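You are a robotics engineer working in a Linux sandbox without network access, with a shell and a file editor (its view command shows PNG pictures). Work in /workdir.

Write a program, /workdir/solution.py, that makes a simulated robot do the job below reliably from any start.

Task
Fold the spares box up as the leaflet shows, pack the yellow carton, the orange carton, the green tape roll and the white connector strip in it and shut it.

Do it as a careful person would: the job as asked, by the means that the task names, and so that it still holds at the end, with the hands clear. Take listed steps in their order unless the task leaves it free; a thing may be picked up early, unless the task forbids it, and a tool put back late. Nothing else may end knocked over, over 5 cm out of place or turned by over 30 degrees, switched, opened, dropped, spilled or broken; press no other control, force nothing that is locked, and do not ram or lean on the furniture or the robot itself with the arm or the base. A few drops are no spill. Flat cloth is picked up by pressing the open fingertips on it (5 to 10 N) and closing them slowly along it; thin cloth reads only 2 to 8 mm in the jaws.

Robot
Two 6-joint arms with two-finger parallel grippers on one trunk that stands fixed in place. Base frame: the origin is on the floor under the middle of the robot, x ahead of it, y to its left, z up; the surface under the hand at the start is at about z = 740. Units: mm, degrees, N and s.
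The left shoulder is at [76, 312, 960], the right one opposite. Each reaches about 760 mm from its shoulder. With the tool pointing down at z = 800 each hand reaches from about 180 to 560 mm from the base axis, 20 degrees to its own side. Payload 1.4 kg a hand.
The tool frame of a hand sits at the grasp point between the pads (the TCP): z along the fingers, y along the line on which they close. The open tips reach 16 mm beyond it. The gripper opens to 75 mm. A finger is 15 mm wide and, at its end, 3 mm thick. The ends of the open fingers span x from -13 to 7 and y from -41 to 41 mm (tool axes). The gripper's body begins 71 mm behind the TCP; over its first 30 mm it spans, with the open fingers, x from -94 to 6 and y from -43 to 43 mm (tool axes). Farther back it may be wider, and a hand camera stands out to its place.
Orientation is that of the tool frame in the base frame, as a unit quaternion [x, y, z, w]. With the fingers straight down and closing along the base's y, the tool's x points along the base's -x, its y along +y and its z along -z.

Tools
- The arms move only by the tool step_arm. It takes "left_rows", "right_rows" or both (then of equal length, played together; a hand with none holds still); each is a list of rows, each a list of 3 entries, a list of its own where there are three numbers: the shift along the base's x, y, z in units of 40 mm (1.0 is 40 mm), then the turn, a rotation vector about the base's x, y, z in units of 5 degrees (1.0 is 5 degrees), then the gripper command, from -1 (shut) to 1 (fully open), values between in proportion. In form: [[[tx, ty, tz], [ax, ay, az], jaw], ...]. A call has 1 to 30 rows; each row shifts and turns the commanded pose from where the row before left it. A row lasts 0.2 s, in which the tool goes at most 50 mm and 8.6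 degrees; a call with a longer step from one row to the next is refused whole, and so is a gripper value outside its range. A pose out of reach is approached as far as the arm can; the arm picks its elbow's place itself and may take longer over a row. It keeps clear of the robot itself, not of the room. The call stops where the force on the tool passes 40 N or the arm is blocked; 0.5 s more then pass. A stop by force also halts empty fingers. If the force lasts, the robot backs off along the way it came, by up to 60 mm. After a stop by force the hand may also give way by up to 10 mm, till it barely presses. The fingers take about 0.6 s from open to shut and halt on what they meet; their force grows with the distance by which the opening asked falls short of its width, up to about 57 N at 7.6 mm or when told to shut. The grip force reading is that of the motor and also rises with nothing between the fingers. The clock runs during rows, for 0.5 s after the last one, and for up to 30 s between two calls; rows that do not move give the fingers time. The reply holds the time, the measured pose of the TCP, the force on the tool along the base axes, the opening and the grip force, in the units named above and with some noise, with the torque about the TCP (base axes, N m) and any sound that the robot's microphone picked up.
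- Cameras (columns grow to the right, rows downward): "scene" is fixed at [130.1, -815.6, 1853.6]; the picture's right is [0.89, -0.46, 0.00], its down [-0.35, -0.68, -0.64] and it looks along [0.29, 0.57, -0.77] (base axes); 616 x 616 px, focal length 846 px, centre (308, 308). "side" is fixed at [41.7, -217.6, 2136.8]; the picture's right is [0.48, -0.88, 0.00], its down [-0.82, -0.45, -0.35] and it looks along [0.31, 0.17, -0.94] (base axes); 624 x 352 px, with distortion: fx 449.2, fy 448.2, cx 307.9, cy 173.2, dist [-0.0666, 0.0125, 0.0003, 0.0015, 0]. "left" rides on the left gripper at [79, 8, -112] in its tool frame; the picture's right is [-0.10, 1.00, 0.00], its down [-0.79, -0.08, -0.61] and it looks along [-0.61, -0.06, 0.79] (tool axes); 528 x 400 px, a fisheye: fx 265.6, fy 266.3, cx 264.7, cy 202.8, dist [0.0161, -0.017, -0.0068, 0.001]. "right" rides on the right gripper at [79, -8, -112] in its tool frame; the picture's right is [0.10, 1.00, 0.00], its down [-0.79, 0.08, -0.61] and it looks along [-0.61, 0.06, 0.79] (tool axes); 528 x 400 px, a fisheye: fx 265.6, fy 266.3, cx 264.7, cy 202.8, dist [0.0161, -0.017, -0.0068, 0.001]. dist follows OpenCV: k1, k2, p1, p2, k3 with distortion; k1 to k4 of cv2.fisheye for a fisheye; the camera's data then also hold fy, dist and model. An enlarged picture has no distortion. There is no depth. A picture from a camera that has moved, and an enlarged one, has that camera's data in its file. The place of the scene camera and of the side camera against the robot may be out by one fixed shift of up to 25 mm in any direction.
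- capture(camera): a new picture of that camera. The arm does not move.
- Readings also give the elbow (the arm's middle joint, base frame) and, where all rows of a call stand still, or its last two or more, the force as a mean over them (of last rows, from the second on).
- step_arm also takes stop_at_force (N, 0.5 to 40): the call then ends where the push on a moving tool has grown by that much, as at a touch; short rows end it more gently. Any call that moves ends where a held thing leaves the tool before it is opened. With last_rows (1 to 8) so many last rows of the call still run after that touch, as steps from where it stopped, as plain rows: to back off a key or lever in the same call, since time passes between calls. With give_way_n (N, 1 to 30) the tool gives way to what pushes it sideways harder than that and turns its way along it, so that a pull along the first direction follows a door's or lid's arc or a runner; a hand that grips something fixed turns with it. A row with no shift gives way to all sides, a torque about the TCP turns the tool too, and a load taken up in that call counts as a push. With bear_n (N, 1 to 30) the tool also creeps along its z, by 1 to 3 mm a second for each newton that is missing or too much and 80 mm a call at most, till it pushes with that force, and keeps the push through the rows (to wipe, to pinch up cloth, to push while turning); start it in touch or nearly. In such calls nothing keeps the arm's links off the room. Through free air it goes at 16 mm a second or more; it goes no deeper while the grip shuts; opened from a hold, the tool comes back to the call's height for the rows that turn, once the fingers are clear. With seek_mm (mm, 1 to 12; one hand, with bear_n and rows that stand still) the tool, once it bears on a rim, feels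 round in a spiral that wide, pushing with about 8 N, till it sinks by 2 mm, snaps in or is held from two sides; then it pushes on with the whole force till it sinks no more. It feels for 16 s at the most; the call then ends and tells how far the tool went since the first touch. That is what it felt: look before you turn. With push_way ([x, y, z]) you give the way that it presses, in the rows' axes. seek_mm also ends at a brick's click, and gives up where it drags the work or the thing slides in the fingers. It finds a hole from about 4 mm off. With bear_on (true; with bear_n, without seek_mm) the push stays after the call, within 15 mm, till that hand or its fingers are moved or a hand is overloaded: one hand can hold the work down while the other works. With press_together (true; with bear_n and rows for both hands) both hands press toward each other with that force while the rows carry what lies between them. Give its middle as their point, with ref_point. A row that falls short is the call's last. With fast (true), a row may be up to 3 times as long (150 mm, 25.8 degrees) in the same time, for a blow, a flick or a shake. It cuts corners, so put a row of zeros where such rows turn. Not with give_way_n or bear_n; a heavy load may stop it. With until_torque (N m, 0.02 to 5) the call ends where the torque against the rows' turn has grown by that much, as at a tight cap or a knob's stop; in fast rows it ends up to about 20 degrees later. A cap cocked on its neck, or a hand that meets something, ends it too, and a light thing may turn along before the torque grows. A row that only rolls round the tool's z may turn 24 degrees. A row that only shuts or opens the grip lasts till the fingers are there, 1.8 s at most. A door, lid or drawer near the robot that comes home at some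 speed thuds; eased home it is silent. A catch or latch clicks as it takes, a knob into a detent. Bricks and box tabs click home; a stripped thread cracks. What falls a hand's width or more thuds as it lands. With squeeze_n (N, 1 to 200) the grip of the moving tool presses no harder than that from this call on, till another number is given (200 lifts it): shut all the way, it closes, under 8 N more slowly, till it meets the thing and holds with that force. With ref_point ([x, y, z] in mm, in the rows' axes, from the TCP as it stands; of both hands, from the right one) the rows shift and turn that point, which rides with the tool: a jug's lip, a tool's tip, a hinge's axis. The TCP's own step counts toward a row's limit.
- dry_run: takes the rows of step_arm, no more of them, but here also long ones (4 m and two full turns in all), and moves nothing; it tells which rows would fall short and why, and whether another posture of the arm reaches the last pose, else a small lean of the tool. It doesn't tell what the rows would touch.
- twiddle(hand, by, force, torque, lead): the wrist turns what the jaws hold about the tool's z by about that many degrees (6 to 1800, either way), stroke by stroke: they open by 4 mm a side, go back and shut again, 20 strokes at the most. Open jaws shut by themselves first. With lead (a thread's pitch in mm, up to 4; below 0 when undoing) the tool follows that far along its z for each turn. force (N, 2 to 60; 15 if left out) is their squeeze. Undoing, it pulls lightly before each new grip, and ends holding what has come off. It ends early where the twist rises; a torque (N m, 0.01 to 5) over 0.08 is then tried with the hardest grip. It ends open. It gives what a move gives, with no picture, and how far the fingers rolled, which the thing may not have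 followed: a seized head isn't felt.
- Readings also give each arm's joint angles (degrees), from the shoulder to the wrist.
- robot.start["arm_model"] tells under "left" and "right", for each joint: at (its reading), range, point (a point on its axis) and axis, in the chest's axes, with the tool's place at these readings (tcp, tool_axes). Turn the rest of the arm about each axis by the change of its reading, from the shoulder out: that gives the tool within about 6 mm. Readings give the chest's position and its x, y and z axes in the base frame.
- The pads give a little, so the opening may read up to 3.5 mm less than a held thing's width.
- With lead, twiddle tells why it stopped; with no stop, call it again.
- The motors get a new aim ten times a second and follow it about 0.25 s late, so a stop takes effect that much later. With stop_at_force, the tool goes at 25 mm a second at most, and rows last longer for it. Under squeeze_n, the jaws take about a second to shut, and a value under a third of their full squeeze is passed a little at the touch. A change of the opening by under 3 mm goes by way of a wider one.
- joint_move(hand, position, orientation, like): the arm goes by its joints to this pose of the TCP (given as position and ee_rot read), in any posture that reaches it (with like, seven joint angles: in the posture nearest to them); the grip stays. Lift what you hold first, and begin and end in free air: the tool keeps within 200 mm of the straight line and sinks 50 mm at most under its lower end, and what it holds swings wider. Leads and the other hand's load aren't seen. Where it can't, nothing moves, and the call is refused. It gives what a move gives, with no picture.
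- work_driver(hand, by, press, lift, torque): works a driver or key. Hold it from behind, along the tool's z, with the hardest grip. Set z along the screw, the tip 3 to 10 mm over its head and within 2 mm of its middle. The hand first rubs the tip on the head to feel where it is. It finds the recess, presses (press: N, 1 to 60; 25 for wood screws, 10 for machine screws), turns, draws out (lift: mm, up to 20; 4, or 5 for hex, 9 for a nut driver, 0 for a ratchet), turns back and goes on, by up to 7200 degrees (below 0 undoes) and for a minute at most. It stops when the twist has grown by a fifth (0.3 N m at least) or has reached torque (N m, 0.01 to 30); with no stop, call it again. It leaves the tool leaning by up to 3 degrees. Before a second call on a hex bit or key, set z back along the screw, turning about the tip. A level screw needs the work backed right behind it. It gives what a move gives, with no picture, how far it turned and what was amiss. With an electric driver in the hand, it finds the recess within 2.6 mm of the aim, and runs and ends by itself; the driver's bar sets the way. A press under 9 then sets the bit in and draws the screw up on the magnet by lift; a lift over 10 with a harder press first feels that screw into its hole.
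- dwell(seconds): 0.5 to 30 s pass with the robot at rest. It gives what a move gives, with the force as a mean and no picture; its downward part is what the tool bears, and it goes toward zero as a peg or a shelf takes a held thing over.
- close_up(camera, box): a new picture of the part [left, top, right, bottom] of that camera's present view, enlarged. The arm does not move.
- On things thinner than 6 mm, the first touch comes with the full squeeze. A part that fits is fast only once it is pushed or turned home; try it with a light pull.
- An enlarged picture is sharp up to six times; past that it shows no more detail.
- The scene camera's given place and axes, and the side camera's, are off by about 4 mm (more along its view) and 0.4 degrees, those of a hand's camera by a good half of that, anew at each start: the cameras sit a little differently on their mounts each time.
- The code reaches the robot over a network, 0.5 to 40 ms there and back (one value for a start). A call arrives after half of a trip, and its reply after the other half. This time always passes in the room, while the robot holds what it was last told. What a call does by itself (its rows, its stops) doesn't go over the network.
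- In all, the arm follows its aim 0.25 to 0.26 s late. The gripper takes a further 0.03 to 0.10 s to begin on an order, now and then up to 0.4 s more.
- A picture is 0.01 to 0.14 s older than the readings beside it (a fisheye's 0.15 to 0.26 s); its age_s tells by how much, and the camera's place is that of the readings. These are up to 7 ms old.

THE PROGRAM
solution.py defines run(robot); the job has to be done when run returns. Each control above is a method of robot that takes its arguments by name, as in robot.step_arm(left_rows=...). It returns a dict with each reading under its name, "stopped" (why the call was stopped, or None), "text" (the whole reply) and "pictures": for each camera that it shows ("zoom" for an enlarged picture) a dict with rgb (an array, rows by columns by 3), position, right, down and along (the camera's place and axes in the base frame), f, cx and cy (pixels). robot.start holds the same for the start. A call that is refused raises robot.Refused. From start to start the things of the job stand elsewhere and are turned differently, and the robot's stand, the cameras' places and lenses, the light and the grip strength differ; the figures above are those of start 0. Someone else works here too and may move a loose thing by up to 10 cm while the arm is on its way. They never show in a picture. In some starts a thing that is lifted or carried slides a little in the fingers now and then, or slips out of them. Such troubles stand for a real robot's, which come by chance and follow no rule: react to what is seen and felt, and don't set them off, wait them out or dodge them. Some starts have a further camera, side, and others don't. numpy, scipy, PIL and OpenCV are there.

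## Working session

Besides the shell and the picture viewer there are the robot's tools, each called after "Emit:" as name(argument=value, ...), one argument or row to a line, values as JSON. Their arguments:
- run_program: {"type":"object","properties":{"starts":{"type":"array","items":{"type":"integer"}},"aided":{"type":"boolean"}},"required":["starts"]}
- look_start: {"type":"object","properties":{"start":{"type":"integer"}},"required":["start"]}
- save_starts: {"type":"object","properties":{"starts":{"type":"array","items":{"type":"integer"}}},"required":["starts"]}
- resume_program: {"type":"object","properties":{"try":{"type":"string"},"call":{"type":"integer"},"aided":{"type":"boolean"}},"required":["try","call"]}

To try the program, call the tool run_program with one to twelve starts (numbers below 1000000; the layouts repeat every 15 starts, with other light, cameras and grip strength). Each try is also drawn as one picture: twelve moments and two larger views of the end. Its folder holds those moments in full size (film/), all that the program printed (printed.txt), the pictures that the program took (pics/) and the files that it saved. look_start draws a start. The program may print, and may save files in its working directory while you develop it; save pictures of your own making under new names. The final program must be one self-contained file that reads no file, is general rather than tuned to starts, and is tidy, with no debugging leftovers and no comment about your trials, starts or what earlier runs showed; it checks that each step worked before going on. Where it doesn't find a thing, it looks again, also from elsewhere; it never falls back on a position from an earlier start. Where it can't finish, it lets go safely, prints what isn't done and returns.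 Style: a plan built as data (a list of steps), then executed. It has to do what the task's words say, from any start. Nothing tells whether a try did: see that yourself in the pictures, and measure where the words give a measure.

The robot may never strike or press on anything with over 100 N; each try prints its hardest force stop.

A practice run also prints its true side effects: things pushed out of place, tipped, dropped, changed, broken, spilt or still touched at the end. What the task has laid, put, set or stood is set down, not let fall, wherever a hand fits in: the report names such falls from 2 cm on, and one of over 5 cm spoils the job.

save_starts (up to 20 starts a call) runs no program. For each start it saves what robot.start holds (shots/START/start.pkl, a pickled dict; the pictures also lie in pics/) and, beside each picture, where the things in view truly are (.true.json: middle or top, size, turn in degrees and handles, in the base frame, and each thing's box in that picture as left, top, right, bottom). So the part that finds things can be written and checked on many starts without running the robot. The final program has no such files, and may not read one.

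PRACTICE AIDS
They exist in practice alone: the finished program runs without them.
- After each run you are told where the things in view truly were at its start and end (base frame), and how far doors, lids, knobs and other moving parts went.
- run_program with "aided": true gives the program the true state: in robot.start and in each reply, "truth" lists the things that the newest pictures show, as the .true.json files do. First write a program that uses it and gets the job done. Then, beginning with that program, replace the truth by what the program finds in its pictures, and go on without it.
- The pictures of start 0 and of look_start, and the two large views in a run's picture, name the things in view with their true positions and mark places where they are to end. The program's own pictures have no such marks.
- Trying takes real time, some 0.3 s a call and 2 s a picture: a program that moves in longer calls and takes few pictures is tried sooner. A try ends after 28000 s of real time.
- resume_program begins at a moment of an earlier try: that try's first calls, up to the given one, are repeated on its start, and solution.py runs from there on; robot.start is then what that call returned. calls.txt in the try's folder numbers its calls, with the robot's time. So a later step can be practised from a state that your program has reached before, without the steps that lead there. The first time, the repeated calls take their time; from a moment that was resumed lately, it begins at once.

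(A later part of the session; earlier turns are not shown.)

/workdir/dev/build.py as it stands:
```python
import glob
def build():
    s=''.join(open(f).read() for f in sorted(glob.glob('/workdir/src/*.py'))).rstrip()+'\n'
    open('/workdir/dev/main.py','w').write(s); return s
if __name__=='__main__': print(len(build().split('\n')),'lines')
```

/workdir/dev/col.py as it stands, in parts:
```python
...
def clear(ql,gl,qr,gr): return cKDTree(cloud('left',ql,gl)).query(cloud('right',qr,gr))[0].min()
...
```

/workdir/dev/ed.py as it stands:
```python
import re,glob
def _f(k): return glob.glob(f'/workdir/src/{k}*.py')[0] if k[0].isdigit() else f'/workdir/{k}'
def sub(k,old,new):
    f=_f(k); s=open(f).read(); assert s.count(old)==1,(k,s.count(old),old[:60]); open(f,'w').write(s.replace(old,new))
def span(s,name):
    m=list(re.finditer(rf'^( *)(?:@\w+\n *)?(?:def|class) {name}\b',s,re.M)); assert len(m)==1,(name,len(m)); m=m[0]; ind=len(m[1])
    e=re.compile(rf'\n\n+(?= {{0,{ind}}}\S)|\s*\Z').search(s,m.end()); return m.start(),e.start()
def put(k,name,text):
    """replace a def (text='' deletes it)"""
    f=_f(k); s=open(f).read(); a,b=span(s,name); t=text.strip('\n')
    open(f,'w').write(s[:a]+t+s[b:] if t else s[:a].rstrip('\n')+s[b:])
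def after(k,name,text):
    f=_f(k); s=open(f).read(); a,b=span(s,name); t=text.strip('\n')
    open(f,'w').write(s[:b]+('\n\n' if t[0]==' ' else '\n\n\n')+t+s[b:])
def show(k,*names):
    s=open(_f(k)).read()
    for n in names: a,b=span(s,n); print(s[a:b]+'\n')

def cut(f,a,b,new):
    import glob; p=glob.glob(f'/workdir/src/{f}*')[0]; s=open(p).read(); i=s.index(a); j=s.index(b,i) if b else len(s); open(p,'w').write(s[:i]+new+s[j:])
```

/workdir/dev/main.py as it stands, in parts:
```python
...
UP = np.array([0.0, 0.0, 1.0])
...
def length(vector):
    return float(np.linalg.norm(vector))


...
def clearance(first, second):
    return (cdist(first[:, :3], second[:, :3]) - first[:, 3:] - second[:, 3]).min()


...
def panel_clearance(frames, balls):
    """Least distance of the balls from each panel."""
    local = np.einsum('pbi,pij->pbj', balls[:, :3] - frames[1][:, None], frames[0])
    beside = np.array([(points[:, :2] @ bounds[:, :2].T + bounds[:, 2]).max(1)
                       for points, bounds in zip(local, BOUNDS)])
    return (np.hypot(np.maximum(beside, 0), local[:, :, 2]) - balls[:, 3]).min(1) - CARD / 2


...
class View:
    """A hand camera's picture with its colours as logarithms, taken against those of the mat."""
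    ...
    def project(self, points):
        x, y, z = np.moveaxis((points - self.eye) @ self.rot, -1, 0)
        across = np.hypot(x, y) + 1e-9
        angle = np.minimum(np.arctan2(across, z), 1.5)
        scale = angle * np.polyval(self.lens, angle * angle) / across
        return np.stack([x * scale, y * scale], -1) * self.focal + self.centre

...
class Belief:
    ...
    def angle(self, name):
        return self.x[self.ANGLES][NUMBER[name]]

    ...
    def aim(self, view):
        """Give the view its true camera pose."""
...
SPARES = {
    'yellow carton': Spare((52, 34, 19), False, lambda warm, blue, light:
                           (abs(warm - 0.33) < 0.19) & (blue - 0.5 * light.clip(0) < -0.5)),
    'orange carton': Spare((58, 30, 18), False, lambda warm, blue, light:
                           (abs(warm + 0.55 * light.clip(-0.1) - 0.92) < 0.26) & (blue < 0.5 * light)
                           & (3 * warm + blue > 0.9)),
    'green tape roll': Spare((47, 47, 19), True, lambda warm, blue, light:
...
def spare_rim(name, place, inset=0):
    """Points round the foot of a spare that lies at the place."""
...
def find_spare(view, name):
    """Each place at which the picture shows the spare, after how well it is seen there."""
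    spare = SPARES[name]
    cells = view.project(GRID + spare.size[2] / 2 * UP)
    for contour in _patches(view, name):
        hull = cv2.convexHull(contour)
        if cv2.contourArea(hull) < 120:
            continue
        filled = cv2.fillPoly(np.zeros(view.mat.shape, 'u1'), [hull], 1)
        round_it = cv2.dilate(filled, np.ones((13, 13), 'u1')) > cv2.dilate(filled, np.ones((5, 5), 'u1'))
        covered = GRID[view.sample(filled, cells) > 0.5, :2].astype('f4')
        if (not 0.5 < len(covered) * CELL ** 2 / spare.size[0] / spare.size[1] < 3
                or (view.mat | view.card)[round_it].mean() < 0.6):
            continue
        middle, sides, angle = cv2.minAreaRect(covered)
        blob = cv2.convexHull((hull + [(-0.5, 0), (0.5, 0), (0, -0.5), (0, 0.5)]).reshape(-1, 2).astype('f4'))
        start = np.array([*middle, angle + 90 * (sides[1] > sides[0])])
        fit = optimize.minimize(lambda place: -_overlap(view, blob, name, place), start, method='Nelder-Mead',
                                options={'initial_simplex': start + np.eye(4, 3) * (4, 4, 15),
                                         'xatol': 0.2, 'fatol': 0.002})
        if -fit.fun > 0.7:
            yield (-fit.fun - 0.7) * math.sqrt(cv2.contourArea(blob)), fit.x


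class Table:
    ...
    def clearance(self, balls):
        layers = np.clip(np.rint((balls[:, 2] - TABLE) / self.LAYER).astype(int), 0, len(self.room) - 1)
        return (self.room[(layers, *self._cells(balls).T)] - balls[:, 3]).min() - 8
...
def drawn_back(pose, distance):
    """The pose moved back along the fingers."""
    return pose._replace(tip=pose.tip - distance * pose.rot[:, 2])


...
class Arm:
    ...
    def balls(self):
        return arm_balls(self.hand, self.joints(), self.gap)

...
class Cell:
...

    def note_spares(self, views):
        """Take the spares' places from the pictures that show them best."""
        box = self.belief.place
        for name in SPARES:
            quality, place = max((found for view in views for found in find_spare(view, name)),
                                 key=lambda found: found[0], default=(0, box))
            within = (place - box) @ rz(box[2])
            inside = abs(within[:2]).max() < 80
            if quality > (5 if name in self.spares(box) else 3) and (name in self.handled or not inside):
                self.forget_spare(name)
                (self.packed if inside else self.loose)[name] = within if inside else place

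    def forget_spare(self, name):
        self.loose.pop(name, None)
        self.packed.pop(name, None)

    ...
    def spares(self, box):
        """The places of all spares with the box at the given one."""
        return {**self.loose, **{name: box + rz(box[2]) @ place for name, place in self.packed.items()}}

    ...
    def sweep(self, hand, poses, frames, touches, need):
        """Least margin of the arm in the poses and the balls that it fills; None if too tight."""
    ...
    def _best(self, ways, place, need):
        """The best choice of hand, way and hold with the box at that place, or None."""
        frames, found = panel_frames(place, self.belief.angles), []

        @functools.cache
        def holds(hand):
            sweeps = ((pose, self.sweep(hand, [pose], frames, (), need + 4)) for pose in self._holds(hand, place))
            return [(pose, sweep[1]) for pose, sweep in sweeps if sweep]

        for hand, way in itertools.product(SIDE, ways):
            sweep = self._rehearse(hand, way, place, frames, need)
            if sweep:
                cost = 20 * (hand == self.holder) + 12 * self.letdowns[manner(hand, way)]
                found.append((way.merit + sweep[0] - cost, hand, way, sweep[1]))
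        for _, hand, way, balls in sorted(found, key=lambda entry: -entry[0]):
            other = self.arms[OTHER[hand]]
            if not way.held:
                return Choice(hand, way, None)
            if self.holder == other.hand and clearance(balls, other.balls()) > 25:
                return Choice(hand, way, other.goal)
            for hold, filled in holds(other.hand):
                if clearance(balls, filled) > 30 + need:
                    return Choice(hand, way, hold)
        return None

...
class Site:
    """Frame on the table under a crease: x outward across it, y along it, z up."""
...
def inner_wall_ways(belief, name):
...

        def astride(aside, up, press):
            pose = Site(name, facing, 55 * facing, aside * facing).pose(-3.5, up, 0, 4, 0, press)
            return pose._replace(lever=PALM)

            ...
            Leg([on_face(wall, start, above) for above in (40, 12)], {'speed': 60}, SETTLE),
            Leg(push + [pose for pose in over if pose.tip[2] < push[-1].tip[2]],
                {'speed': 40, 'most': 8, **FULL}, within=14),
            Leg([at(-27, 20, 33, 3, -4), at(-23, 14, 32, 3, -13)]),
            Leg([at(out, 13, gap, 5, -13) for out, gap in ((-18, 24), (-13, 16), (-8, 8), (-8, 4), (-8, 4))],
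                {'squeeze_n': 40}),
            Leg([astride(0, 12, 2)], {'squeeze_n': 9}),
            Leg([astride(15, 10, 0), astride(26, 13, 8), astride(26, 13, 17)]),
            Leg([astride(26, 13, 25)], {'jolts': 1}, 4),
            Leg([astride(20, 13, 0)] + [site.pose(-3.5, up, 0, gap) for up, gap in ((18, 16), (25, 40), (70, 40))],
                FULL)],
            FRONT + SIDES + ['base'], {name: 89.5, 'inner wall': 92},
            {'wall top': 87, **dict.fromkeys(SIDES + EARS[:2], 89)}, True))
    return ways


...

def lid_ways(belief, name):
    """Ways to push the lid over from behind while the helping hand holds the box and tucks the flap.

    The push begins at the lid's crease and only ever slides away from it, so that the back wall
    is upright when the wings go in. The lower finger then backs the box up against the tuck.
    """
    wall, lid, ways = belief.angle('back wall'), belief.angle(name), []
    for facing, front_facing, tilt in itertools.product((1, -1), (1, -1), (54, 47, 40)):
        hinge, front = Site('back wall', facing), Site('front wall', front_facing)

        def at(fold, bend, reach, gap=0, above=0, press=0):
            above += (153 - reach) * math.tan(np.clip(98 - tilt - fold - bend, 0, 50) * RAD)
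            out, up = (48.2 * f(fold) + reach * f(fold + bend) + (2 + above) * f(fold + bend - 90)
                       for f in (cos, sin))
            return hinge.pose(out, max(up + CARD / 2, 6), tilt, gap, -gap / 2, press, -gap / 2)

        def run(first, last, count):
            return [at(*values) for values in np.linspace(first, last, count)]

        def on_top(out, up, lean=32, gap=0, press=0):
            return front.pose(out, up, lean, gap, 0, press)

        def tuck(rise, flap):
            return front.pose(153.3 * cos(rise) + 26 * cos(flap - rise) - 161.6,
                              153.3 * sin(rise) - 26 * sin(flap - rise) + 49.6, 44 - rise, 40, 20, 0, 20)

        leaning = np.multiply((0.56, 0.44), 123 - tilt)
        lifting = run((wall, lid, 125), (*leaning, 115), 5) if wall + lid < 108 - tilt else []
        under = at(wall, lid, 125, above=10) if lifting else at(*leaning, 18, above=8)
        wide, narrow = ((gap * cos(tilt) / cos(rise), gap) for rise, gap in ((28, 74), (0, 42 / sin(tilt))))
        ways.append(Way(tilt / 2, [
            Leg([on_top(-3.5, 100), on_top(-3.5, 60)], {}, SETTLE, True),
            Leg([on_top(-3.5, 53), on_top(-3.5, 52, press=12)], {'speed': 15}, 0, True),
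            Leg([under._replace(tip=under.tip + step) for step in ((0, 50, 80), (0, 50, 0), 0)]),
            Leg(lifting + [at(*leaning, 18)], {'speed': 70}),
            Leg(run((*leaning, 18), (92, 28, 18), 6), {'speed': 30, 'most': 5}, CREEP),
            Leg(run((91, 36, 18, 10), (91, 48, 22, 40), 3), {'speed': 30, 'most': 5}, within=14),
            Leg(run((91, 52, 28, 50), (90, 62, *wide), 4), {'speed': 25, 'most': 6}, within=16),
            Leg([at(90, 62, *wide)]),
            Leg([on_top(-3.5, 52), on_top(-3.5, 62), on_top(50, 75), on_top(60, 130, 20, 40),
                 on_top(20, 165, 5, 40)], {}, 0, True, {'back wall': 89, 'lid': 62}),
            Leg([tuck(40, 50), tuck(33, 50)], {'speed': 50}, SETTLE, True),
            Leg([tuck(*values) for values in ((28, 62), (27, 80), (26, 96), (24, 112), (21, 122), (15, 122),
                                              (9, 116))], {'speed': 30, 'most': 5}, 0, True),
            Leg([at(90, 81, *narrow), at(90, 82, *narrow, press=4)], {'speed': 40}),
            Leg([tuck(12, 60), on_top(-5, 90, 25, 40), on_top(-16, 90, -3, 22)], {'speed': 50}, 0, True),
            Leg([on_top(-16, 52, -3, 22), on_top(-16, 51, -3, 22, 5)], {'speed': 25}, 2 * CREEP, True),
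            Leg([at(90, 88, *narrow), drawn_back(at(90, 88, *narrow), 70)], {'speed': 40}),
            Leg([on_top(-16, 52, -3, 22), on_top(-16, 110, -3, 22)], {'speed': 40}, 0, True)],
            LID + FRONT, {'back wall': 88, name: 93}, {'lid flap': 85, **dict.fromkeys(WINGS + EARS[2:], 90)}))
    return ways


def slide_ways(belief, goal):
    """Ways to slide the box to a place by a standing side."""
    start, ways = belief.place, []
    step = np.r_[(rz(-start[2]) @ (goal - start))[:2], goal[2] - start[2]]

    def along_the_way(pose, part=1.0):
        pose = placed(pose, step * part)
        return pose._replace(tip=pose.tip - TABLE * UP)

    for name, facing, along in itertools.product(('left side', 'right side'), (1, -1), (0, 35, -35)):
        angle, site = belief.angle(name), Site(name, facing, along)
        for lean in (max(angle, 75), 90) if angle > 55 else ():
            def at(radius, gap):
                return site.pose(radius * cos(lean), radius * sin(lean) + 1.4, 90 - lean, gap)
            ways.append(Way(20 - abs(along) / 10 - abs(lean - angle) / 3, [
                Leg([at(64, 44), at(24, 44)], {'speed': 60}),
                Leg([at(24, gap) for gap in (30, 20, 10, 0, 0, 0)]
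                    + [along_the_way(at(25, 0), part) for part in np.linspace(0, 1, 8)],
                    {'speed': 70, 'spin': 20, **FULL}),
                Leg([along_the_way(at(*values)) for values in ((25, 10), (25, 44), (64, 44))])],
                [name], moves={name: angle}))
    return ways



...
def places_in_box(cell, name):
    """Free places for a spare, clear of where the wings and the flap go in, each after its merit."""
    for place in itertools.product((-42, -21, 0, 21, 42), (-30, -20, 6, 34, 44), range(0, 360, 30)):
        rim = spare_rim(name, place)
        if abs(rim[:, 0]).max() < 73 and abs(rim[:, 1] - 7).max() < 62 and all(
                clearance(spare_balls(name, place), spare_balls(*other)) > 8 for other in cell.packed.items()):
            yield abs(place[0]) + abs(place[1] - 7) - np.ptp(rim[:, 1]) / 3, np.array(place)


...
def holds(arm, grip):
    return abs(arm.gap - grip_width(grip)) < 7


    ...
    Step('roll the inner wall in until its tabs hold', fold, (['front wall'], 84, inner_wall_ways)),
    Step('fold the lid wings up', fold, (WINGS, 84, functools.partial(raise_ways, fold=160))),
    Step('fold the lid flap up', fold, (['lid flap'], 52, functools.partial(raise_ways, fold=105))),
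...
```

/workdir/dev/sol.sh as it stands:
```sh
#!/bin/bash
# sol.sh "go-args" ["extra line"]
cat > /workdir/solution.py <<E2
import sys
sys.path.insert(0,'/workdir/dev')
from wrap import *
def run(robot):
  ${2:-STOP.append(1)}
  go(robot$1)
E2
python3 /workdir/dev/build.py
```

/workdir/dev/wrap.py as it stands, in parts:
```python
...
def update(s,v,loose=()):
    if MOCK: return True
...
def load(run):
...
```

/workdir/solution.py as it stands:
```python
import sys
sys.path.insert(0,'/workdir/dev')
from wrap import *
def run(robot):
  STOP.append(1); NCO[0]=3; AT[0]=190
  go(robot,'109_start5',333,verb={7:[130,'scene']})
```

View /workdir/dev/a.png

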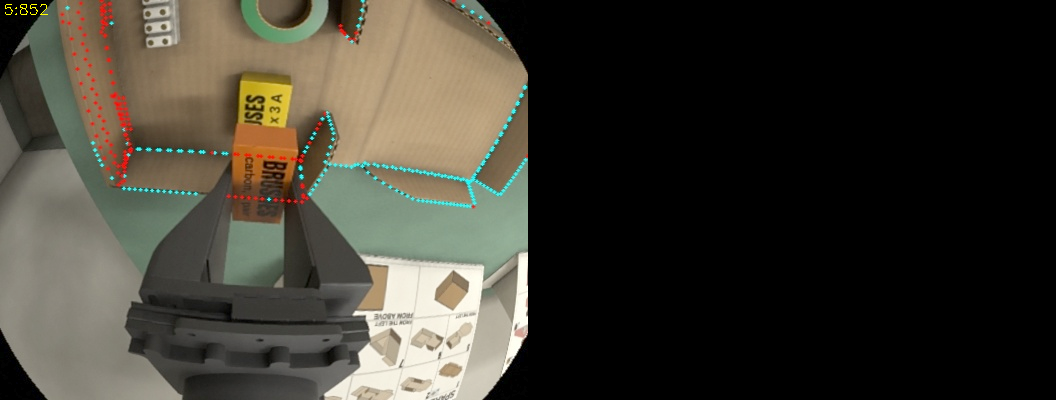

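```bash
cd /workdir/dev && export OMP_NUM_THREADS=1 OPENBLAS_NUM_THREADS=1 && time python3 sp.py 109
```

```text
hits,false,missed [440, 10, 56] [5.5 5.4]
real	0m24.117s
user	0m23.667s
sys	0m0.911s
```

View /workdir/dev/a.png

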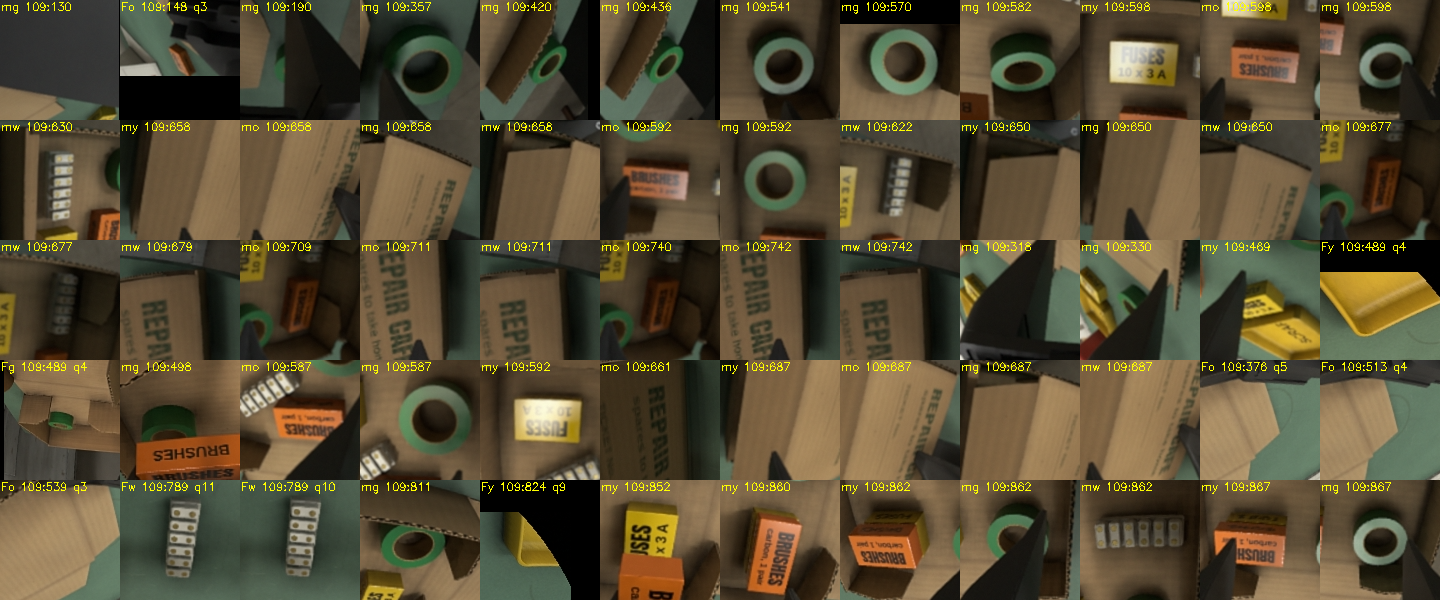

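```bash
cd /workdir/src && cat 40_vision.py
```

```text
# ---------------------------------------------------------------- pictures

# Kinds of edge: the end of a bright face, card against something else, card against card.
FACE_END, SILHOUETTE, SHADE = range(3)
Outline = namedtuple('Outline', 'panel kind worth points pixels normals')
MAT_TONES = (-0.18, -0.2, 4.7)
GRIPPER_IN_VIEW = np.array([(172, 140), (356, 140), (470, 285), (415, 400), (113, 400), (58, 285)])


class View:
    """A hand camera's picture with its colours as logarithms, taken against those of the mat."""

    def __init__(self, picture, hand, motors, way):
        self.hand, self.motors, self.way = hand, motors.copy(), way.copy()
        self.focal = np.array([picture['f'], picture['fy']])
        self.centre = np.array([picture['cx'], picture['cy']])
        self.lens = np.array([*picture['dist'][::-1], 1.0])
        chain = forward(hand, motors)
        axes = np.array([picture['right'], picture['down'], picture['along']], float).T
        self.mount = chain.rot.T @ axes, chain.rot.T @ (picture['position'] - chain.tip)
        self.rot, self.eye = axes, np.array(picture['position'], float)

        red, green, blue = cv2.split(cv2.GaussianBlur(picture['rgb'].astype('f4'), (0, 0), 0.7) + 2)
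        tones = np.log([red / green, blue / green, green + 8])
        greenish = tones[:, (abs(tones[0] + 0.2) < 0.13) & (green > 25)]
        self.warm, self.blue, self.light = tones - np.median(
            np.c_[greenish, np.transpose([MAT_TONES] * 300)], axis=1).astype('f4')[:, None, None]
        self.card = (abs(self.warm - 0.44) < 0.16) & (self.blue > -0.5) & (self.warm - self.blue > 0.39)
        self.mat = (abs(self.warm) < 0.12) & (abs(self.blue) < 0.12)
        self.brown = 2.5 * red - 1.5 * green
        grey = ((abs(self.warm - 0.21) < 0.09) & (self.blue > 0.04) | (green < 14)).astype('u1')
        self.grey = cv2.morphologyEx(grey, cv2.MORPH_OPEN, np.ones((5, 5), 'u1'))
        gripper = self.grey * cv2.fillPoly((green < 8).astype('u1'), [GRIPPER_IN_VIEW], 1)
        self.clear = (cv2.dilate(gripper, np.ones((9, 9), 'u1')) == 0).astype('f4')

    def project(self, points):
        x, y, z = np.moveaxis((points - self.eye) @ self.rot, -1, 0)
        across = np.hypot(x, y) + 1e-9
        angle = np.minimum(np.arctan2(across, z), 1.5)
        scale = angle * np.polyval(self.lens, angle * angle) / across
        return np.stack([x * scale, y * scale], -1) * self.focal + self.centre

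    @staticmethod
    def sample(image, pixels):
        return cv2.remap(image.astype('f4', copy=False), pixels.astype('f4'), None, cv2.INTER_LINEAR)

    def edge_strength(self, outline, reach):
        """How much each half-pixel step along each normal looks like that kind of edge."""
        steps = np.arange(-reach - 3, reach + 3.1, 0.5)
        line = outline.pixels[:, None] + outline.normals[:, None] * steps[:, None]
        brown, tan, light, card, clear = (self.sample(image, line) for image in (
            self.brown, self.warm - self.blue / 2, self.light, self.card, self.clear))
        strength = np.choose(outline.kind[:, None], [
            (brown[:, 4:-8] - brown[:, 8:-4]) / (abs(brown[:, 1:-11]) + 25),
            (tan[:, 3:-9] - tan[:, 9:-3]) * 0.7 * (1 - 0.6 * card[:, 12:]),
            abs(light[:, 4:-8] - light[:, 8:-4]) * card[:, 11:-1]])
        return np.maximum(strength, 0) * card[:, 1:-11] * (clear[:, 12:] > 0.99)


class Belief:
    """Kalman estimate of the blank's place and folds and of the errors of both arms."""

    PLACE, LIFT, ANGLES = slice(0, 3), slice(3, 6), slice(6, 6 + len(PANELS))
    # Rows: joint zero, passing joint error, joint play, sag per N m, camera mount.
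    ARM_MEAN = [[0] * 6, [0] * 6, [0.17, 0.12, 0.03, 0.5, 0.45, 0.95],
                [0, 0, 0, 0.9, 0.2, 0.1], [0, 0, 1, 0, 0, 0]]
    ARM_SPREAD = [[0.8, 1.5, 1.5, 2, 2, 2.5], [0.1, 0.15, 0.15, 0.35, 0.35, 0.4],
                  [0.06, 0.06, 0.04, 0.2, 0.15, 0.25], [0.01, 0.08, 0.12, 0.4, 0.3, 0.2],
                  [1.5, 1.5, 2.5, 0.3, 0.3, 0.3]]
    FIRST = {'left': ANGLES.stop, 'right': ANGLES.stop + 30}

    def __init__(self):
        mean, spread = np.ravel(self.ARM_MEAN), np.ravel(self.ARM_SPREAD)
        self.x = np.r_[np.zeros(self.ANGLES.stop), mean, mean]
        self.cov = np.diag(np.r_[15, 15, 4, 0.2, 0.1, 0.1, [0.3] * len(PANELS), spread, spread] ** 2)
        self.seen_at = {hand: np.zeros(6) for hand in SIDE}
        self.heeded = np.ones(len(PANELS), bool)

    @property
    def place(self):
        return self.x[self.PLACE].copy()

    @property
    def angles(self):
        return self.x[self.ANGLES].copy()

    def angle(self, name):
        return self.x[self.ANGLES][NUMBER[name]]

    def bend(self, name):
        """A panel's angle together with that of the narrow panel that leads to it, if any."""
        return self.angle(name) + (name in ('inner wall', 'lid') and self.angle(PANELS[name].parent))

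    def frames(self):
        return panel_frames(self.place, self.angles, self.x[self.LIFT])

    def _reset(self, index, value, spread):
        self.x[index] = value
        self.cov[index, :] = self.cov[:, index] = 0
        self.cov[index, index] = spread ** 2

    def expect_place(self, place, spread):
        for index, scale in enumerate((1, 1, 0.35)):
            self._reset(index, place[index], spread * scale)
        for index, small in zip(range(3, 6), (0.3, 0.2, 0.2)):
            self._reset(index, 0, small)

    def expect_angle(self, name, angle, spread):
        self._reset(self.ANGLES.start + NUMBER[name], angle, spread)

    def _arm(self, hand):
        return self.x[self.FIRST[hand]:][:30].reshape(5, 6)

    @staticmethod
    def _weight(chain):
        return joint_torques(chain, chain.tip + chain.rot @ (-35, 0, -146), -10 * UP)

    def joint_error(self, hand, chain, way):
        """True joint angles less the motors' readings."""
        zero, passing, play, sag, _ = self._arm(hand)
        return zero + passing - play * way + sag * self._weight(chain)

    def aim(self, view):
        """Give the view its true camera pose."""
        error = self.joint_error(view.hand, forward(view.hand, view.motors), view.way)
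        chain = forward(view.hand, view.motors + error)
        mount = self._arm(view.hand)[4]
        view.rot = chain.rot @ turn(mount[3:]) @ view.mount[0]
        view.eye = chain.tip + chain.rot @ (view.mount[1] + mount[:3])
        return chain

    def forget_posture(self, view):
        """The passing joint errors fade as the arm moves on."""
        keep = math.exp(-abs(view.motors - self.seen_at[view.hand]).max() / 25 - 0.05)
        self.seen_at[view.hand] = view.motors
        index = self.FIRST[view.hand] + np.arange(6, 12)
        self.x[index] *= keep
        self.cov[index, :] *= keep
        self.cov[:, index] *= keep
        self.cov[index, index] += (1 - keep ** 2) * np.square(self.ARM_SPREAD[1])

    def locate(self, views, spread):
        """Search far round the expected place for the one at which the blank covers most card."""
        points = np.vstack([0.85 * rim + 0.15 * rim.mean(0)
                            for rim in rim_points(panel_frames((0, 0, 0), self.angles))])[::3]
        signs = [((view.card - 0.35) * view.clear).astype('f4') for view in views]
        random, best = np.random.default_rng(0), self.place[None]
        for view in views:
            self.aim(view)
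        for scatter in (1, 0.5, 0.25, 0.12, 0.06, 0.03):
            guesses = best[random.integers(len(best), size=800)]
            guesses = np.vstack([best, guesses + scatter * spread * random.normal(0, (1, 1, 0.35), (800, 3))])
            moved = np.array([at_place(points, guess) for guess in guesses])
            score = sum(view.sample(sign, view.project(moved)).sum(1) for view, sign in zip(views, signs))
            score -= (((guesses - self.place) * (1, 1, 3) / spread) ** 2).sum(1)
            best = guesses[np.argsort(-score)[:20]]
        self.expect_place((*best[0, :2], wrap(best[0, 2])), 14)

    def outline(self, view):
        """The edge points that should show in the picture."""
        rots, shifts = frames = self.frames()
        rot, fold = rots[EDGE_PANEL], self.angles[EDGE_CREASE] * (EDGE_CREASE > 0)
        points = np.einsum('nij,nj->ni', rot[:, :, :2], EDGES[:, 1:3]) + shifts[EDGE_PANEL]
        along = np.einsum('nij,nj->ni', rot[:, :, :2], EDGES[:, 3:5])
        outward = np.cross(along, rot[:, :, 2])
        inside = np.sign(((view.eye - points) * rot[:, :, 2]).sum(1))[:, None]
        face = rot[:, :, 2] * inside
        across = np.cross(along, view.eye - points) * inside
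        across /= np.linalg.norm(across, axis=1)[:, None] + 1e-9
        breadth, cut = (across * outward).sum(1), -CARD * np.minimum((across * face).sum(1), 0)
        points += CARD / 2 * (face - outward * (np.minimum(fold, 90) / 90)[:, None] * (inside > 0))

        hidden = cast_rays(frames, view.eye, points - 2 * outward, EDGE_PANEL)[0]
        covered, backed = cast_rays(frames, view.eye, points + across * (cut + 2)[:, None], EDGE_PANEL)
        backed |= covered
        bright = (EDGE_CREASE == 0) & (face[:, 2] > 0.55) & (breadth > 0.15) & (~backed | (cut > 0.7))
        kind = np.where(bright, FACE_END, np.where(backed, SHADE, SILHOUETTE))
        points += across * (cut * (kind == SILHOUETTE) * np.where(EDGE_CREASE, 0.5, 1))[:, None]
        pixels, beyond = view.project(np.array([points, points + across]))
        normals = (view.project(points + along) - pixels)[:, ::-1] * (1, -1)
        normals *= (np.sign(((beyond - pixels) * normals).sum(1))
                    / (np.linalg.norm(normals, axis=1) + 1e-9))[:, None]
        shown = (~hidden & self.heeded[EDGE_PANEL] & ((EDGE_CREASE == 0) | (fold > 40))
                 & ((kind != SHADE) | (breadth > 0.15)) & (view.sample(view.clear, pixels[None])[0] > 0.5))
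        worth = np.where(kind == SHADE, 0.5, 1) * np.where(EDGE_CREASE, 1, np.interp(breadth, (0.08, 0.2), (0, 1)))
        return Outline(*(values[shown] for values in (EDGE_PANEL, kind, worth, points, pixels, normals)))

    def _slopes(self, view, chain, outline):
        """How far each outline point moves along its normal for a unit of each unknown."""
        moved = view.project(outline.points + 0.1 * np.eye(3)[:, None])
        pull = ((moved - outline.pixels) * outline.normals).sum(2).T / 0.1

        def about(axes, points):
            axes = np.asarray(axes) * RAD
            return np.cross(outline.points, pull) @ axes.T + pull @ np.cross(points, axes).T

        rots, shifts = self.frames()
        slopes = np.zeros((len(pull), len(self.x)))
        slopes[:, [0, 1, 3]] = pull
        slopes[:, [4, 5, 2]] = about(np.eye(3), shifts[0])
        axes = [rot @ crease_axis(panel) for rot, panel in zip(rots, PANELS.values())]
        creases = shifts + [rot[:, :2] @ panel.crease for rot, panel in zip(rots, PANELS.values())]
        slopes[:, self.ANGLES] = about(axes, creases) * CARRIED[outline.panel]
        slopes[:, self.ANGLES.start] = 0
        joints = about(chain.axes, chain.points)
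        first = self.FIRST[view.hand]
        slopes[:, first:first + 30] = -np.hstack(
            [joints, joints, -joints * view.way, joints * self._weight(chain),
             pull @ chain.rot, about(chain.rot.T, view.eye)])
        return slopes

    def _search(self, view, prior, reach=45):
        """Move to the best of many random guesses, so that the fit starts near the truth."""
        chain, outline = self.aim(view), self.outline(view)
        if len(outline.panel) < 20:
            return
        root = np.linalg.cholesky(self.cov)
        left, size, right = np.linalg.svd(self._slopes(view, chain, outline) @ root, False)
        modes = max(1, int((size > 0.8 * math.sqrt(len(left))).sum()))
        shapes, right = (left * size)[:, :modes], right[:modes]
        start = right @ np.linalg.solve(root, self.x - prior)
        strength = np.minimum(view.edge_strength(outline, reach) / 0.2, 1)
        strength[outline.kind == SHADE] *= 0.7
        random, rows = np.random.default_rng(0), np.arange(len(left))
        best = np.zeros((1, modes))
        for scatter, blur in ((1.3, 13), (0.6, 9), (0.3, 7), (0.15, 5), (0.07, 3)):
            near = ndimage.uniform_filter1d(ndimage.maximum_filter1d(strength ** 2, blur), blur)
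            guesses = best[random.integers(len(best), size=1200)]
            guesses = np.vstack([best, guesses + scatter * random.normal(size=guesses.shape)])
            columns = np.clip(np.rint(2 * (guesses @ shapes.T + reach)), 0, 4 * reach).astype(int)
            score = near[rows, columns].sum(1) - 0.7 * ((guesses + start) ** 2).sum(1)
            best = guesses[np.argsort(-score)[:25]]
        self.x = self.x + root @ right.T @ best[0]

    def _refine(self, view, prior):
        """Fit to the nearest edges; gives the information matrix after the picture."""
        known = total = np.linalg.inv(self.cov)
        for reach in (8, 5, 3, 2):
            chain, outline = self.aim(view), self.outline(view)
            if len(outline.panel) < 20:
                break
            strength = view.edge_strength(outline, reach)
            steps, rows = np.arange(-reach, reach + 0.1, 0.5), np.arange(len(strength))
            peak = (strength * np.exp(-0.5 * (steps / reach) ** 2))[:, 1:-1].argmax(1) + 1
            before, top, after = (strength[rows, peak + k] for k in (-1, 0, 1))
            offset = steps[peak] + np.clip((after - before) / (2 * top - before - after + 1e-6), -1, 1) / 4
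            slopes, offset = self._slopes(view, chain, outline)[top > 0.08], offset[top > 0.08]
            change, trust = np.zeros(len(self.x)), np.array([1, 0.6, 0.2])[outline.kind[top > 0.08]]
            for scale in np.geomspace(reach, max(0.8, reach / 4), 5):
                weight = trust * (1 + ((offset - slopes @ change) / scale) ** 2) ** -2 / (2 * max(scale, 1)) ** 2
                total = known + slopes.T * weight @ slopes
                change = np.linalg.solve(total, slopes.T * weight @ offset - known @ (self.x - prior))
            self.x = self.x + change
        return total

    def support(self, view):
        """For each panel, how many of its edge points are found, and how many should be."""
        self.aim(view)
        outline = self.outline(view)
        if not len(outline.panel):
            return np.zeros((2, len(PANELS)))
        found = view.edge_strength(outline, 1).max(1) > 0.09
        due = view.sample(view.grey, (outline.pixels - 3 * outline.normals)[None])[0] < 0.5
        due = np.maximum(found, due * np.where(outline.kind == SHADE, 0.4, 1))
        return np.array([np.bincount(outline.panel, outline.worth * counted, len(PANELS))
                         for counted in (found, due)])

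    def agreement(self, view):
        """The score less the pixels that show the mat where card should be, or card where none should be."""
        score, drawn = self.score(view), np.zeros(view.card.shape, 'u1')
        for rim in rim_points(self.frames()):
            cv2.fillPoly(drawn, [np.rint(view.project(rim)).astype('i4')], 1)
        return score - 0.004 * np.count_nonzero(np.where(drawn, view.mat, view.card))

    def score(self, view):
        found, due = self.support(view).sum(1)
        return found - 0.35 * due

    def _fit(self, view, prior):
        """The better of two searches, each refined."""
        fits = []
        for _ in range(2):
            self._search(view, prior)
            information = self._refine(view, prior)
            fits.append((self.score(view), self.x.copy(), information))
            _, best, information = max(fits, key=lambda fit: fit[0])
            self.x = best.copy()
        return information

    def _scan(self, view, expected, step):
        """Try the folds at all the angles that they can have."""
        def merit(angles):
            for name, angle in zip(expected, angles):
                self.expect_angle(name, angle, 4)
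            return self.agreement(view) - sum((abs(self.angle(name) - expected[name]) / 8) ** 1.5
                                              for name in expected)

        merit(max([expected.values(), *itertools.product(range(-6, 136, step), repeat=len(expected))], key=merit))

    def update(self, view, loose=()):
        """Take a picture in, with the loose folds at any angle. False if it doesn't match."""
        self.forget_posture(view)
        before, cov = self.x.copy(), self.cov.copy()
        prior = before.copy()
        if loose:
            expected = {name: self.angle(name) for name in loose}
            self.heeded = ~CARRIED[:, [NUMBER[name] for name in loose]].any(1)
            self._fit(view, prior)
            self.heeded[:] = True
            if len(loose) > 1:
                self._scan(view, expected, 10)
            for name in loose:
                self._scan(view, {name: expected[name]}, 2)
                prior[self.ANGLES][NUMBER[name]] = self.angle(name)
        information = self._fit(view, prior)
        found, due = self.support(view).sum(1)
        matched = found >= 30 and found >= 0.5 * due
        if matched:
            cov = np.linalg.inv(information)
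            self.cov = (cov + cov.T) / 2
        else:
            self.x, self.cov = before, cov
        self.aim(view)
        return matched

    def find_anew(self, view, loose):
        """Take a picture in after the box was handled and may have slid away."""
        self.expect_place(self.place, 14)
        if self.update(view, loose):
            return True
        self.locate([view], 50)
        return self.update(view, loose)

    def shows(self, view, names):
        found, due = self.support(view) @ CARRIED
        return all(found[NUMBER[name]] >= max(5, 0.45 * due[NUMBER[name]]) for name in names)


def find_blank(views):
    """The belief that fits the pictures best, with the flat blank lying either way round."""
    rough, fits = Belief(), []
    rough.expect_place((*np.mean([view.eye[:2] for view in views], 0), 0), 1)
    rough.locate(views, 200)
    for place in (rough.place, (*at_place(np.array([0, 137, 0]), rough.place)[:2], rough.place[2] + 180)):
        belief = Belief()
        belief.expect_place(place, 1)
        belief.locate(views, 20)
        scores = [belief.score(view) for view in sorted(views, key=lambda view: length(view.eye[:2] - place[:2]))
                  if belief.update(view)]
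        fits.append((sum(scores), len(scores), belief))
    _, count, belief = max(fits, key=lambda fit: fit[0])
    if count < 3:
        raise Failed('the blank is not to be seen')
    for view in views:
        belief.aim(view)
    return belief
```

```bash
cd /workdir/dev && export OMP_NUM_THREADS=1 OPENBLAS_NUM_THREADS=1 && python3 - <<'EOF'
from wrap import *
np.set_printoptions(precision=2)
def stats(v,m): return ' '.join(str(np.percentile(x[m],(10,50,90))) for x in (v.warm,v.blue,v.light))+' card%.2f'%v.card[m].mean()
for run,ns in (('109_start5',(376,513,539,841,843)),('109_start10',(598,541,570)),('109_start14',(592,)),('109_start2',(592,587))):
  for l in load(run):
    if l['n'] in ns:
        v=View(l['pic'],l['hand'],l['motors'],l['way']); B=pickle.loads(l['belief']); B.update(v); B.aim(v)
        def mask(n,p): return cv2.fillConvexPoly(np.zeros(v.mat.shape,'u1'),cv2.convexHull(v.project(spare_rim(n,p,6)+18*UP).astype('i4')),1)>0
        if run=='109_start5':
            for q,p in find_spare(v,'orange carton')  : print(l['n'],'found',round(q),stats(v,mask('orange carton',p)))
        else:
            for n in list(SPARES)[:2]:
                t=l['truth'].get(n)
                if t and mask(n,[*t['centre'][:2],t['yaw']]).any(): print(l['n'],n[:6],stats(v,mask(n,[*t['centre'][:2],t['yaw']])))
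EOF
```

```text
376 found 0 [0.37 0.38 0.38] [-0.14 -0.13 -0.12] [0.51 0.53 0.54] card1.00
376 found 6 [0.37 0.37 0.38] [-0.13 -0.13 -0.12] [0.52 0.54 0.55] card1.00
513 found 0 [0.37 0.38 0.39] [-0.14 -0.12 -0.11] [0.48 0.51 0.53] card1.00
513 found 5 [0.37 0.38 0.38] [-0.13 -0.13 -0.12] [0.52 0.54 0.55] card0.98
539 found 1 [0.37 0.38 0.38] [-0.14 -0.13 -0.11] [0.5  0.52 0.54] card0.96
539 found 3 [0.37 0.38 0.38] [-0.14 -0.13 -0.12] [0.5  0.52 0.54] card1.00
539 found 2 [0.33 0.37 0.38] [-0.13 -0.13 -0.1 ] [0.52 0.54 0.55] card0.91
843 found 14 [0.67 0.82 0.92] [-1.14 -0.66 -0.3 ] [-1.01 -0.5  -0.18] card0.02
843 found 13 [0.67 0.83 0.92] [-1.16 -0.68 -0.3 ] [-1.01 -0.51 -0.19] card0.02
541 yellow [0.2  0.22 0.23] [0.14 0.15 0.16] [-0.56 -0.4  -0.26] card0.00
541 orange [0.22 0.25 0.29] [-0.06 -0.01  0.05] [-1.86 -1.45 -1.43] card0.00
570 yellow [0.39 0.41 0.44] [-2.07 -1.59 -0.96] [-0.63  0.09  0.4 ] card0.00
570 orange [0.41 0.65 0.73] [-0.39 -0.24 -0.12] [-0.18  0.09  0.21] card0.27
598 yellow [0.23 0.25 0.39] [-0.68  0.05  0.13] [-0.12  0.54  0.69] card0.14
598 orange [0.41 0.64 0.74] [-0.33 -0.14  0.07] [-0.41 -0.19 -0.05] card0.30
592 yellow [0.38 0.4  0.42] [-1.72 -1.   -0.65] [-0.78 -0.31 -0.04] card0.01
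592 orange [0.38 0.51 0.72] [-0.27  0.02  0.12] [-0.33 -0.01  0.38] card0.32
587 yellow [0.33 0.35 0.36] [-1.21 -0.97 -0.59] [-0.21  0.28  0.5 ] card0.05
587 orange [0.54 0.71 0.77] [-0.7  -0.46 -0.15] [-0.38 -0.04  0.19] card0.19
592 yellow [0.22 0.27 0.34] [-0.3  -0.01  0.06] [0.18 0.47 0.66] card0.34
592 orange [0.19 0.32 0.61] [-0.11  0.15  0.21] [0.   0.35 0.7 ] card0.12
```

```bash
cd /workdir/dev && for s in 14 2 5 10; do echo "== $s"; grep -A8 "step 5$" ../runs/109_start$s/trace.txt | grep -v "lag" | sed '/step 6/q' | cut -c1-700; done; grep -il click ../runs/*/printed.txt ../runs/*/trace.txt | tail -5
```

```text
== 14
CK 268 step 5
[r fw m0 held]    !! 292  ['heard: click, click']
296   r g32/1N(0,1,1)F0,-2,-3 fw86 wt72 iw66 lfe89 rfe89 ls89 | g34/3N(0,5,-3) fw90 wt89 iw64 lfe90 rfe90 ls89 | g14/34N(-2,-2,3) fw90 wt69 iw111 lfe90 rfe90 ls89 | g9/20N(-3,3,0) fw90 wt76 iw104 lfe90 rfe90 ls89 | g9/21N(5,-2,-1) fw90 wt78 iw102 lfe90 rfe90 ls89 | g9/21N(3,-2,-4) fw90 wt81 iw99 lfe90 rfe90 ls89 | g40/0N(0,0,0) fw90 wt80 iw99 lfe90 rfe90 ls89
298 seen 449,-258,-6 /446,-254,-5 t0 fw=91/90 wt=87/80 iw=102/99 lfe=89/90 rfe=89/90 ls=89/? rs=90/? [154.3 182.7]
CK 298 step 6
== 2
CK 261 step 5
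[r fw m0 held]    !! 284  ['heard: click, click']
290   r g32/1N(-1,1,0)F0,-2,-2 fw87 wt81 iw56 lfe89 rfe89 ls89 | g34/2N(1,5,-1) fw90 wt95 iw56 lfe91 rfe91 ls90 | g14/33N(-2,-2,5) fw90 wt69 iw111 lfe90 rfe90 ls90 | g9/9N(-3,2,0) fw90 wt79 iw101 lfe90 rfe90 ls89 | g9/10N(6,-1,-3) fw90 wt84 iw96 lfe90 rfe90 ls89 | g9/9N(5,-1,-5) fw90 wt89 iw91 lfe90 rfe90 ls89 | g40/0N(2,1,0) fw89 wt88 iw91 lfe90 rfe90 ls89
292 seen 450,-237,-7 /458,-230,-6 t0 fw=91/89 wt=88/88 iw=102/91 lfe=88/90 rfe=89/90 ls=90/? rs=90/? [172.5 197.3]
CK 292 step 6
== 5
CK 264 step 5
[r fw m0 held]    !! 284 row 4 (right): the held thing left the tool  [-1.6  1.5 17.2] [ 1.1 -0.8  2.8]
   !! 287  ['heard: click, click']
293   r g32/1N(-1,2,-1)F0,-2,-3 fw88 wt84 iw55 lfe89 rfe89 ls89 | g34/2N(0,5,-2) fw88 wt95 iw58 lfe90 rfe90 ls90 | g14/33N(-2,-2,4) fw90 wt71 iw109 lfe90 rfe90 ls90 | g9/20N(-3,2,0) fw90 wt79 iw101 lfe90 rfe90 ls89 | g9/21N(9,1,-1) fw90 wt81 iw99 lfe90 rfe90 ls89 | g9/21N(7,1,-3) fw90 wt88 iw93 lfe90 rfe90 ls89 | g40/0N(4,-1,2) fw89 wt86 iw93 lfe90 rfe90 ls89 rs90
296 seen 446,-328,-20 /446,-319,-19 t0 fw=100/89 wt=90/86 iw=102/93 lfe=89/90 rfe=90/90 ls=90/? rs=89/? [144.4 170. ]
CK 296 step 6
== 10
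CK 304 step 5
[r fw m0 held]    !! 322 row 2 (right): the held thing left the tool  [-0.2 -0.6 18.2] [-0.6  1.3  4.9]
   !! 331  ['heard: click, click']
334   r g34/2N(2,1,-3)F0,-2,-5 fw86 wt75 iw67 lfe89 rfe89 ls89 | g34/2N(-2,3,-2) fw90 wt88 iw66 lfe91 rfe91 ls89 | g14/32N(-2,-3,4) fw90 wt69 iw111 lfe90 rfe90 ls89 | g9/32N(0,1,2) fw90 wt74 iw106 lfe90 rfe90 ls89 | g9/32N(4,-2,3) fw90 wt76 iw104 lfe90 rfe90 ls89 | g9/32N(2,-2,-1) fw90 wt80 iw100 lfe90 rfe90 ls89 | g40/0N(4,-2,4) fw90 wt79 iw100 lfe90 rfe90 ls89
338 seen 409,-260,-3 /406,-260,-4 t0 fw=91/90 wt=88/79 iw=102/100 lfe=89/90 rfe=88/90 ls=89/? rs=89/? [227.8 253.2]
CK 338 step 6
../runs/108_start5/trace.txt
../runs/109_start10/trace.txt
../runs/109_start14/trace.txt
../runs/109_start2/trace.txt
../runs/109_start5/trace.txt
```

```bash
cd /workdir/dev && cp -r ../src /tmp/src_bak5 && python3 - <<'EOF'
from ed import *
sub('45',"""                           & (3 * warm + blue > 0.9)),""","""                           & (3 * warm + blue > 0.9) & ((warm > 0.55) | (blue > -0.06))),""")
sub('45',"""                or (view.mat | view.card)[round_it].mean() < 0.6):""","""                or (view.mat | view.card)[round_it].mean() < 0.6 or view.clear[round_it].mean() < 0.85
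                or filled[2:-2, 2:-2].sum() < filled.sum()):""")
put('60','note_spares','''
    def note_spares(self, views):
        """Take the spares' places from the pictures that show them best."""
        box = self.belief.place
        for name in SPARES:
            known = self.spares(box).get(name)
            quality, place = max((found for view in views for found in find_spare(view, name)
                                  if known is None or length((found[1] - known)[:2]) < 130),
                                 key=lambda found: found[0], default=(0, box))
            within = (place - box) @ rz(box[2])
            inside = abs(within[:2]).max() < 80
            if quality > (3 if known is None else 5) and (name in self.handled if inside else name not in self.packed):
                self.forget_spare(name)
                (self.packed if inside else self.loose)[name] = within if inside else place
''')
sub('60',"""            if self.holder == other.hand and clearance(balls, other.balls()) > 25:
                return Choice(hand, way, other.goal)
            for hold, filled in holds(other.hand):
                if clearance(balls, filled) > 30 + need:
                    return Choice(hand, way, hold)
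""","""            present = [(other.goal, other.balls(), 25)] if self.holder == other.hand else []
            for hold, filled, room in present + holds(other.hand):
                if (clearance(balls, filled) > room
                        and panel_clearance(frames, filled)[[NUMBER[name] for name in way.folds]].min() > 40):
                    return Choice(hand, way, hold)
""")
sub('60',"return [(pose, sweep[1]) for pose, sweep in sweeps if sweep]","return [(pose, sweep[1], 30 + need) for pose, sweep in sweeps if sweep]")
sub('80',"fold=160","fold=155")
sub('75',"abs(rim[:, 0]).max() < 73","abs(rim[:, 0]).max() < 67")
sub('75',"(-42, -21, 0, 21, 42)","(-42, -36, -18, 0, 18, 36, 42)")
sub('70',"""        def astride(aside, up, press):
            pose = Site(name, facing, 55 * facing, aside * facing).pose(-3.5, up, 0, 4, 0, press)""","""        def astride(aside, up, press, gap=4):
            pose = Site(name, facing, 55 * facing, aside * facing).pose(-3.5, up, 0, gap, 0, press)""")
sub('70',"""            Leg([astride(26, 13, 25)], {'jolts': 1}, 4),
            Leg([astride(20, 13, 0)] + [site.pose(-3.5, up, 0, gap) for up, gap in ((18, 16), (25, 40), (70, 40))],
                FULL)],""","""            Leg([astride(26, 13, 22), astride(26, 13, 22, 13)], {'jolts': 2}, 4),
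            Leg([astride(20, 13, 0, 13), site.pose(-3.5, 25, 0, 40), site.pose(-3.5, 70, 0, 40)], FULL)],""")
cut('70',"def lid_ways","def slide_ways",'''def lid_ways(belief, name):
    """Ways to push the lid over from behind while the helping hand holds the box and tucks the flap.

    The push begins at the lid's crease and only ever slides away from it, so that the back wall
    is upright when the wings go in. The lower finger backs that wall up, also against the tuck.
    """
    wall, lid, ways = belief.angle('back wall'), belief.angle(name), []
    for facing, front_facing, tilt in itertools.product((1, -1), (1, -1), (54, 47, 40)):
        hinge, front = Site('back wall', facing), Site('front wall', front_facing)

        def at(fold, bend, reach, gap=0, above=0, press=0):
            above += (153 - reach) * math.tan(np.clip(98 - tilt - fold - bend, 0, 50) * RAD)
            out, up = (48.2 * f(fold) + reach * f(fold + bend) + (2 + above) * f(fold + bend - 90)
                       for f in (cos, sin))
            return hinge.pose(out, max(up + CARD / 2, 6), tilt, gap, -gap / 2, press, -gap / 2)

        def run(first, last, count):
            return [at(*values) for values in np.linspace(first, last, count)]

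        def astride(fold, bend, above=0, press=0):
            gap = np.interp(bend, (30, 52, 62, 80), (9 / cos(tilt), 22 / cos(tilt), 74, 42 / sin(tilt)))
            return at(fold, bend, gap * cos(tilt) / sin(bend), gap, above, press)

        def on_top(out, up, lean=32, gap=0, press=0):
            return front.pose(out, up, lean, gap, 0, press)

        def tuck(rise, flap, beyond=0):
            return front.pose(153.3 * cos(rise) + 26 * cos(flap - rise) - 161.6 - beyond,
                              153.3 * sin(rise) - 26 * sin(flap - rise) + 49.6, 44 - rise, 40, 20, 0, 20)

        leaning, bend = np.multiply((0.56, 0.44), 123 - tilt), np.clip(lid + 4, 30, 56)
        lifting = run((wall, lid, 125), (*leaning, 115), 5) if wall + lid < 108 - tilt else []
        under = at(wall, lid, 125, above=10) if lifting else at(*leaning, 18, above=8)
        raising = [Leg(lifting + [at(*leaning, 18)], {'speed': 70}),
                   Leg(run((*leaning, 18), (92, 28, 18), 6), {'speed': 30, 'most': 5}, CREEP)]
        if wall > 38:
            under, raising = astride(wall, bend, 12), []
        ways.append(Way(tilt / 2, [
            Leg([on_top(-3.5, 100), on_top(-3.5, 60)], {}, SETTLE, True),
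            Leg([on_top(-3.5, 53), on_top(-3.5, 52, press=12)], {'speed': 15}, 0, True),
            Leg([under._replace(tip=under.tip + step) for step in ((0, 50, 80), (0, 50, 0), 0)]),
            *raising,
            Leg([astride(max(wall, 48), bend, 6)], {'speed': 60}),
            Leg([astride(fold, bend) for fold in (60, 72, 84, 92, 92)], {'speed': 30, 'most': 5}),
            Leg([astride(91, angle) for angle in np.linspace(bend, 62, 7)], {'speed': 25, 'most': 6}, within=16),
            Leg([astride(90, 62)]),
            Leg([on_top(-3.5, 52), on_top(-3.5, 62), on_top(50, 75), on_top(60, 130, 20, 40),
                 on_top(20, 165, 5, 40)], {}, 0, True, {'back wall': 89, 'lid': 60}),
            Leg([tuck(40, 50), tuck(33, 50)], {'speed': 50}, SETTLE, True),
            Leg([tuck(28, 62), tuck(27, 80)], {'speed': 30}, 0, True),
            Leg([astride(91, 62)]),
            Leg([tuck(*values) for values in ((27, 96, 3), (26, 112, 7), (24, 122, 10), (20, 122, 10),
                                              (15, 122, 10), (10, 116, 8))], {'speed': 30, 'most': 5}, 0, True),
            Leg([astride(90, 81), astride(90, 82, press=4)], {'speed': 40}),
            Leg([tuck(12, 60), on_top(-5, 90, 25, 40), on_top(-18, 90, -3, 22)], {'speed': 50}, 0, True),
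            Leg([on_top(-18, 52, -3, 22), on_top(-18, 51, -3, 22, 7)], {'speed': 25}, 2 * CREEP, True),
            Leg([astride(90, 88), drawn_back(astride(90, 88), 70)], {'speed': 40}),
            Leg([on_top(-18, 52, -3, 22), on_top(-18, 110, -3, 22)], {'speed': 40}, 0, True)],
            LID + FRONT, {'back wall': 88, name: 93}, {'lid flap': 85, **dict.fromkeys(WINGS + EARS[2:], 90)}))
    return ways


''')
EOF
./sol.sh ",'109_start14',619,verb={11:[1]}"
```

```text
2019 lines
```

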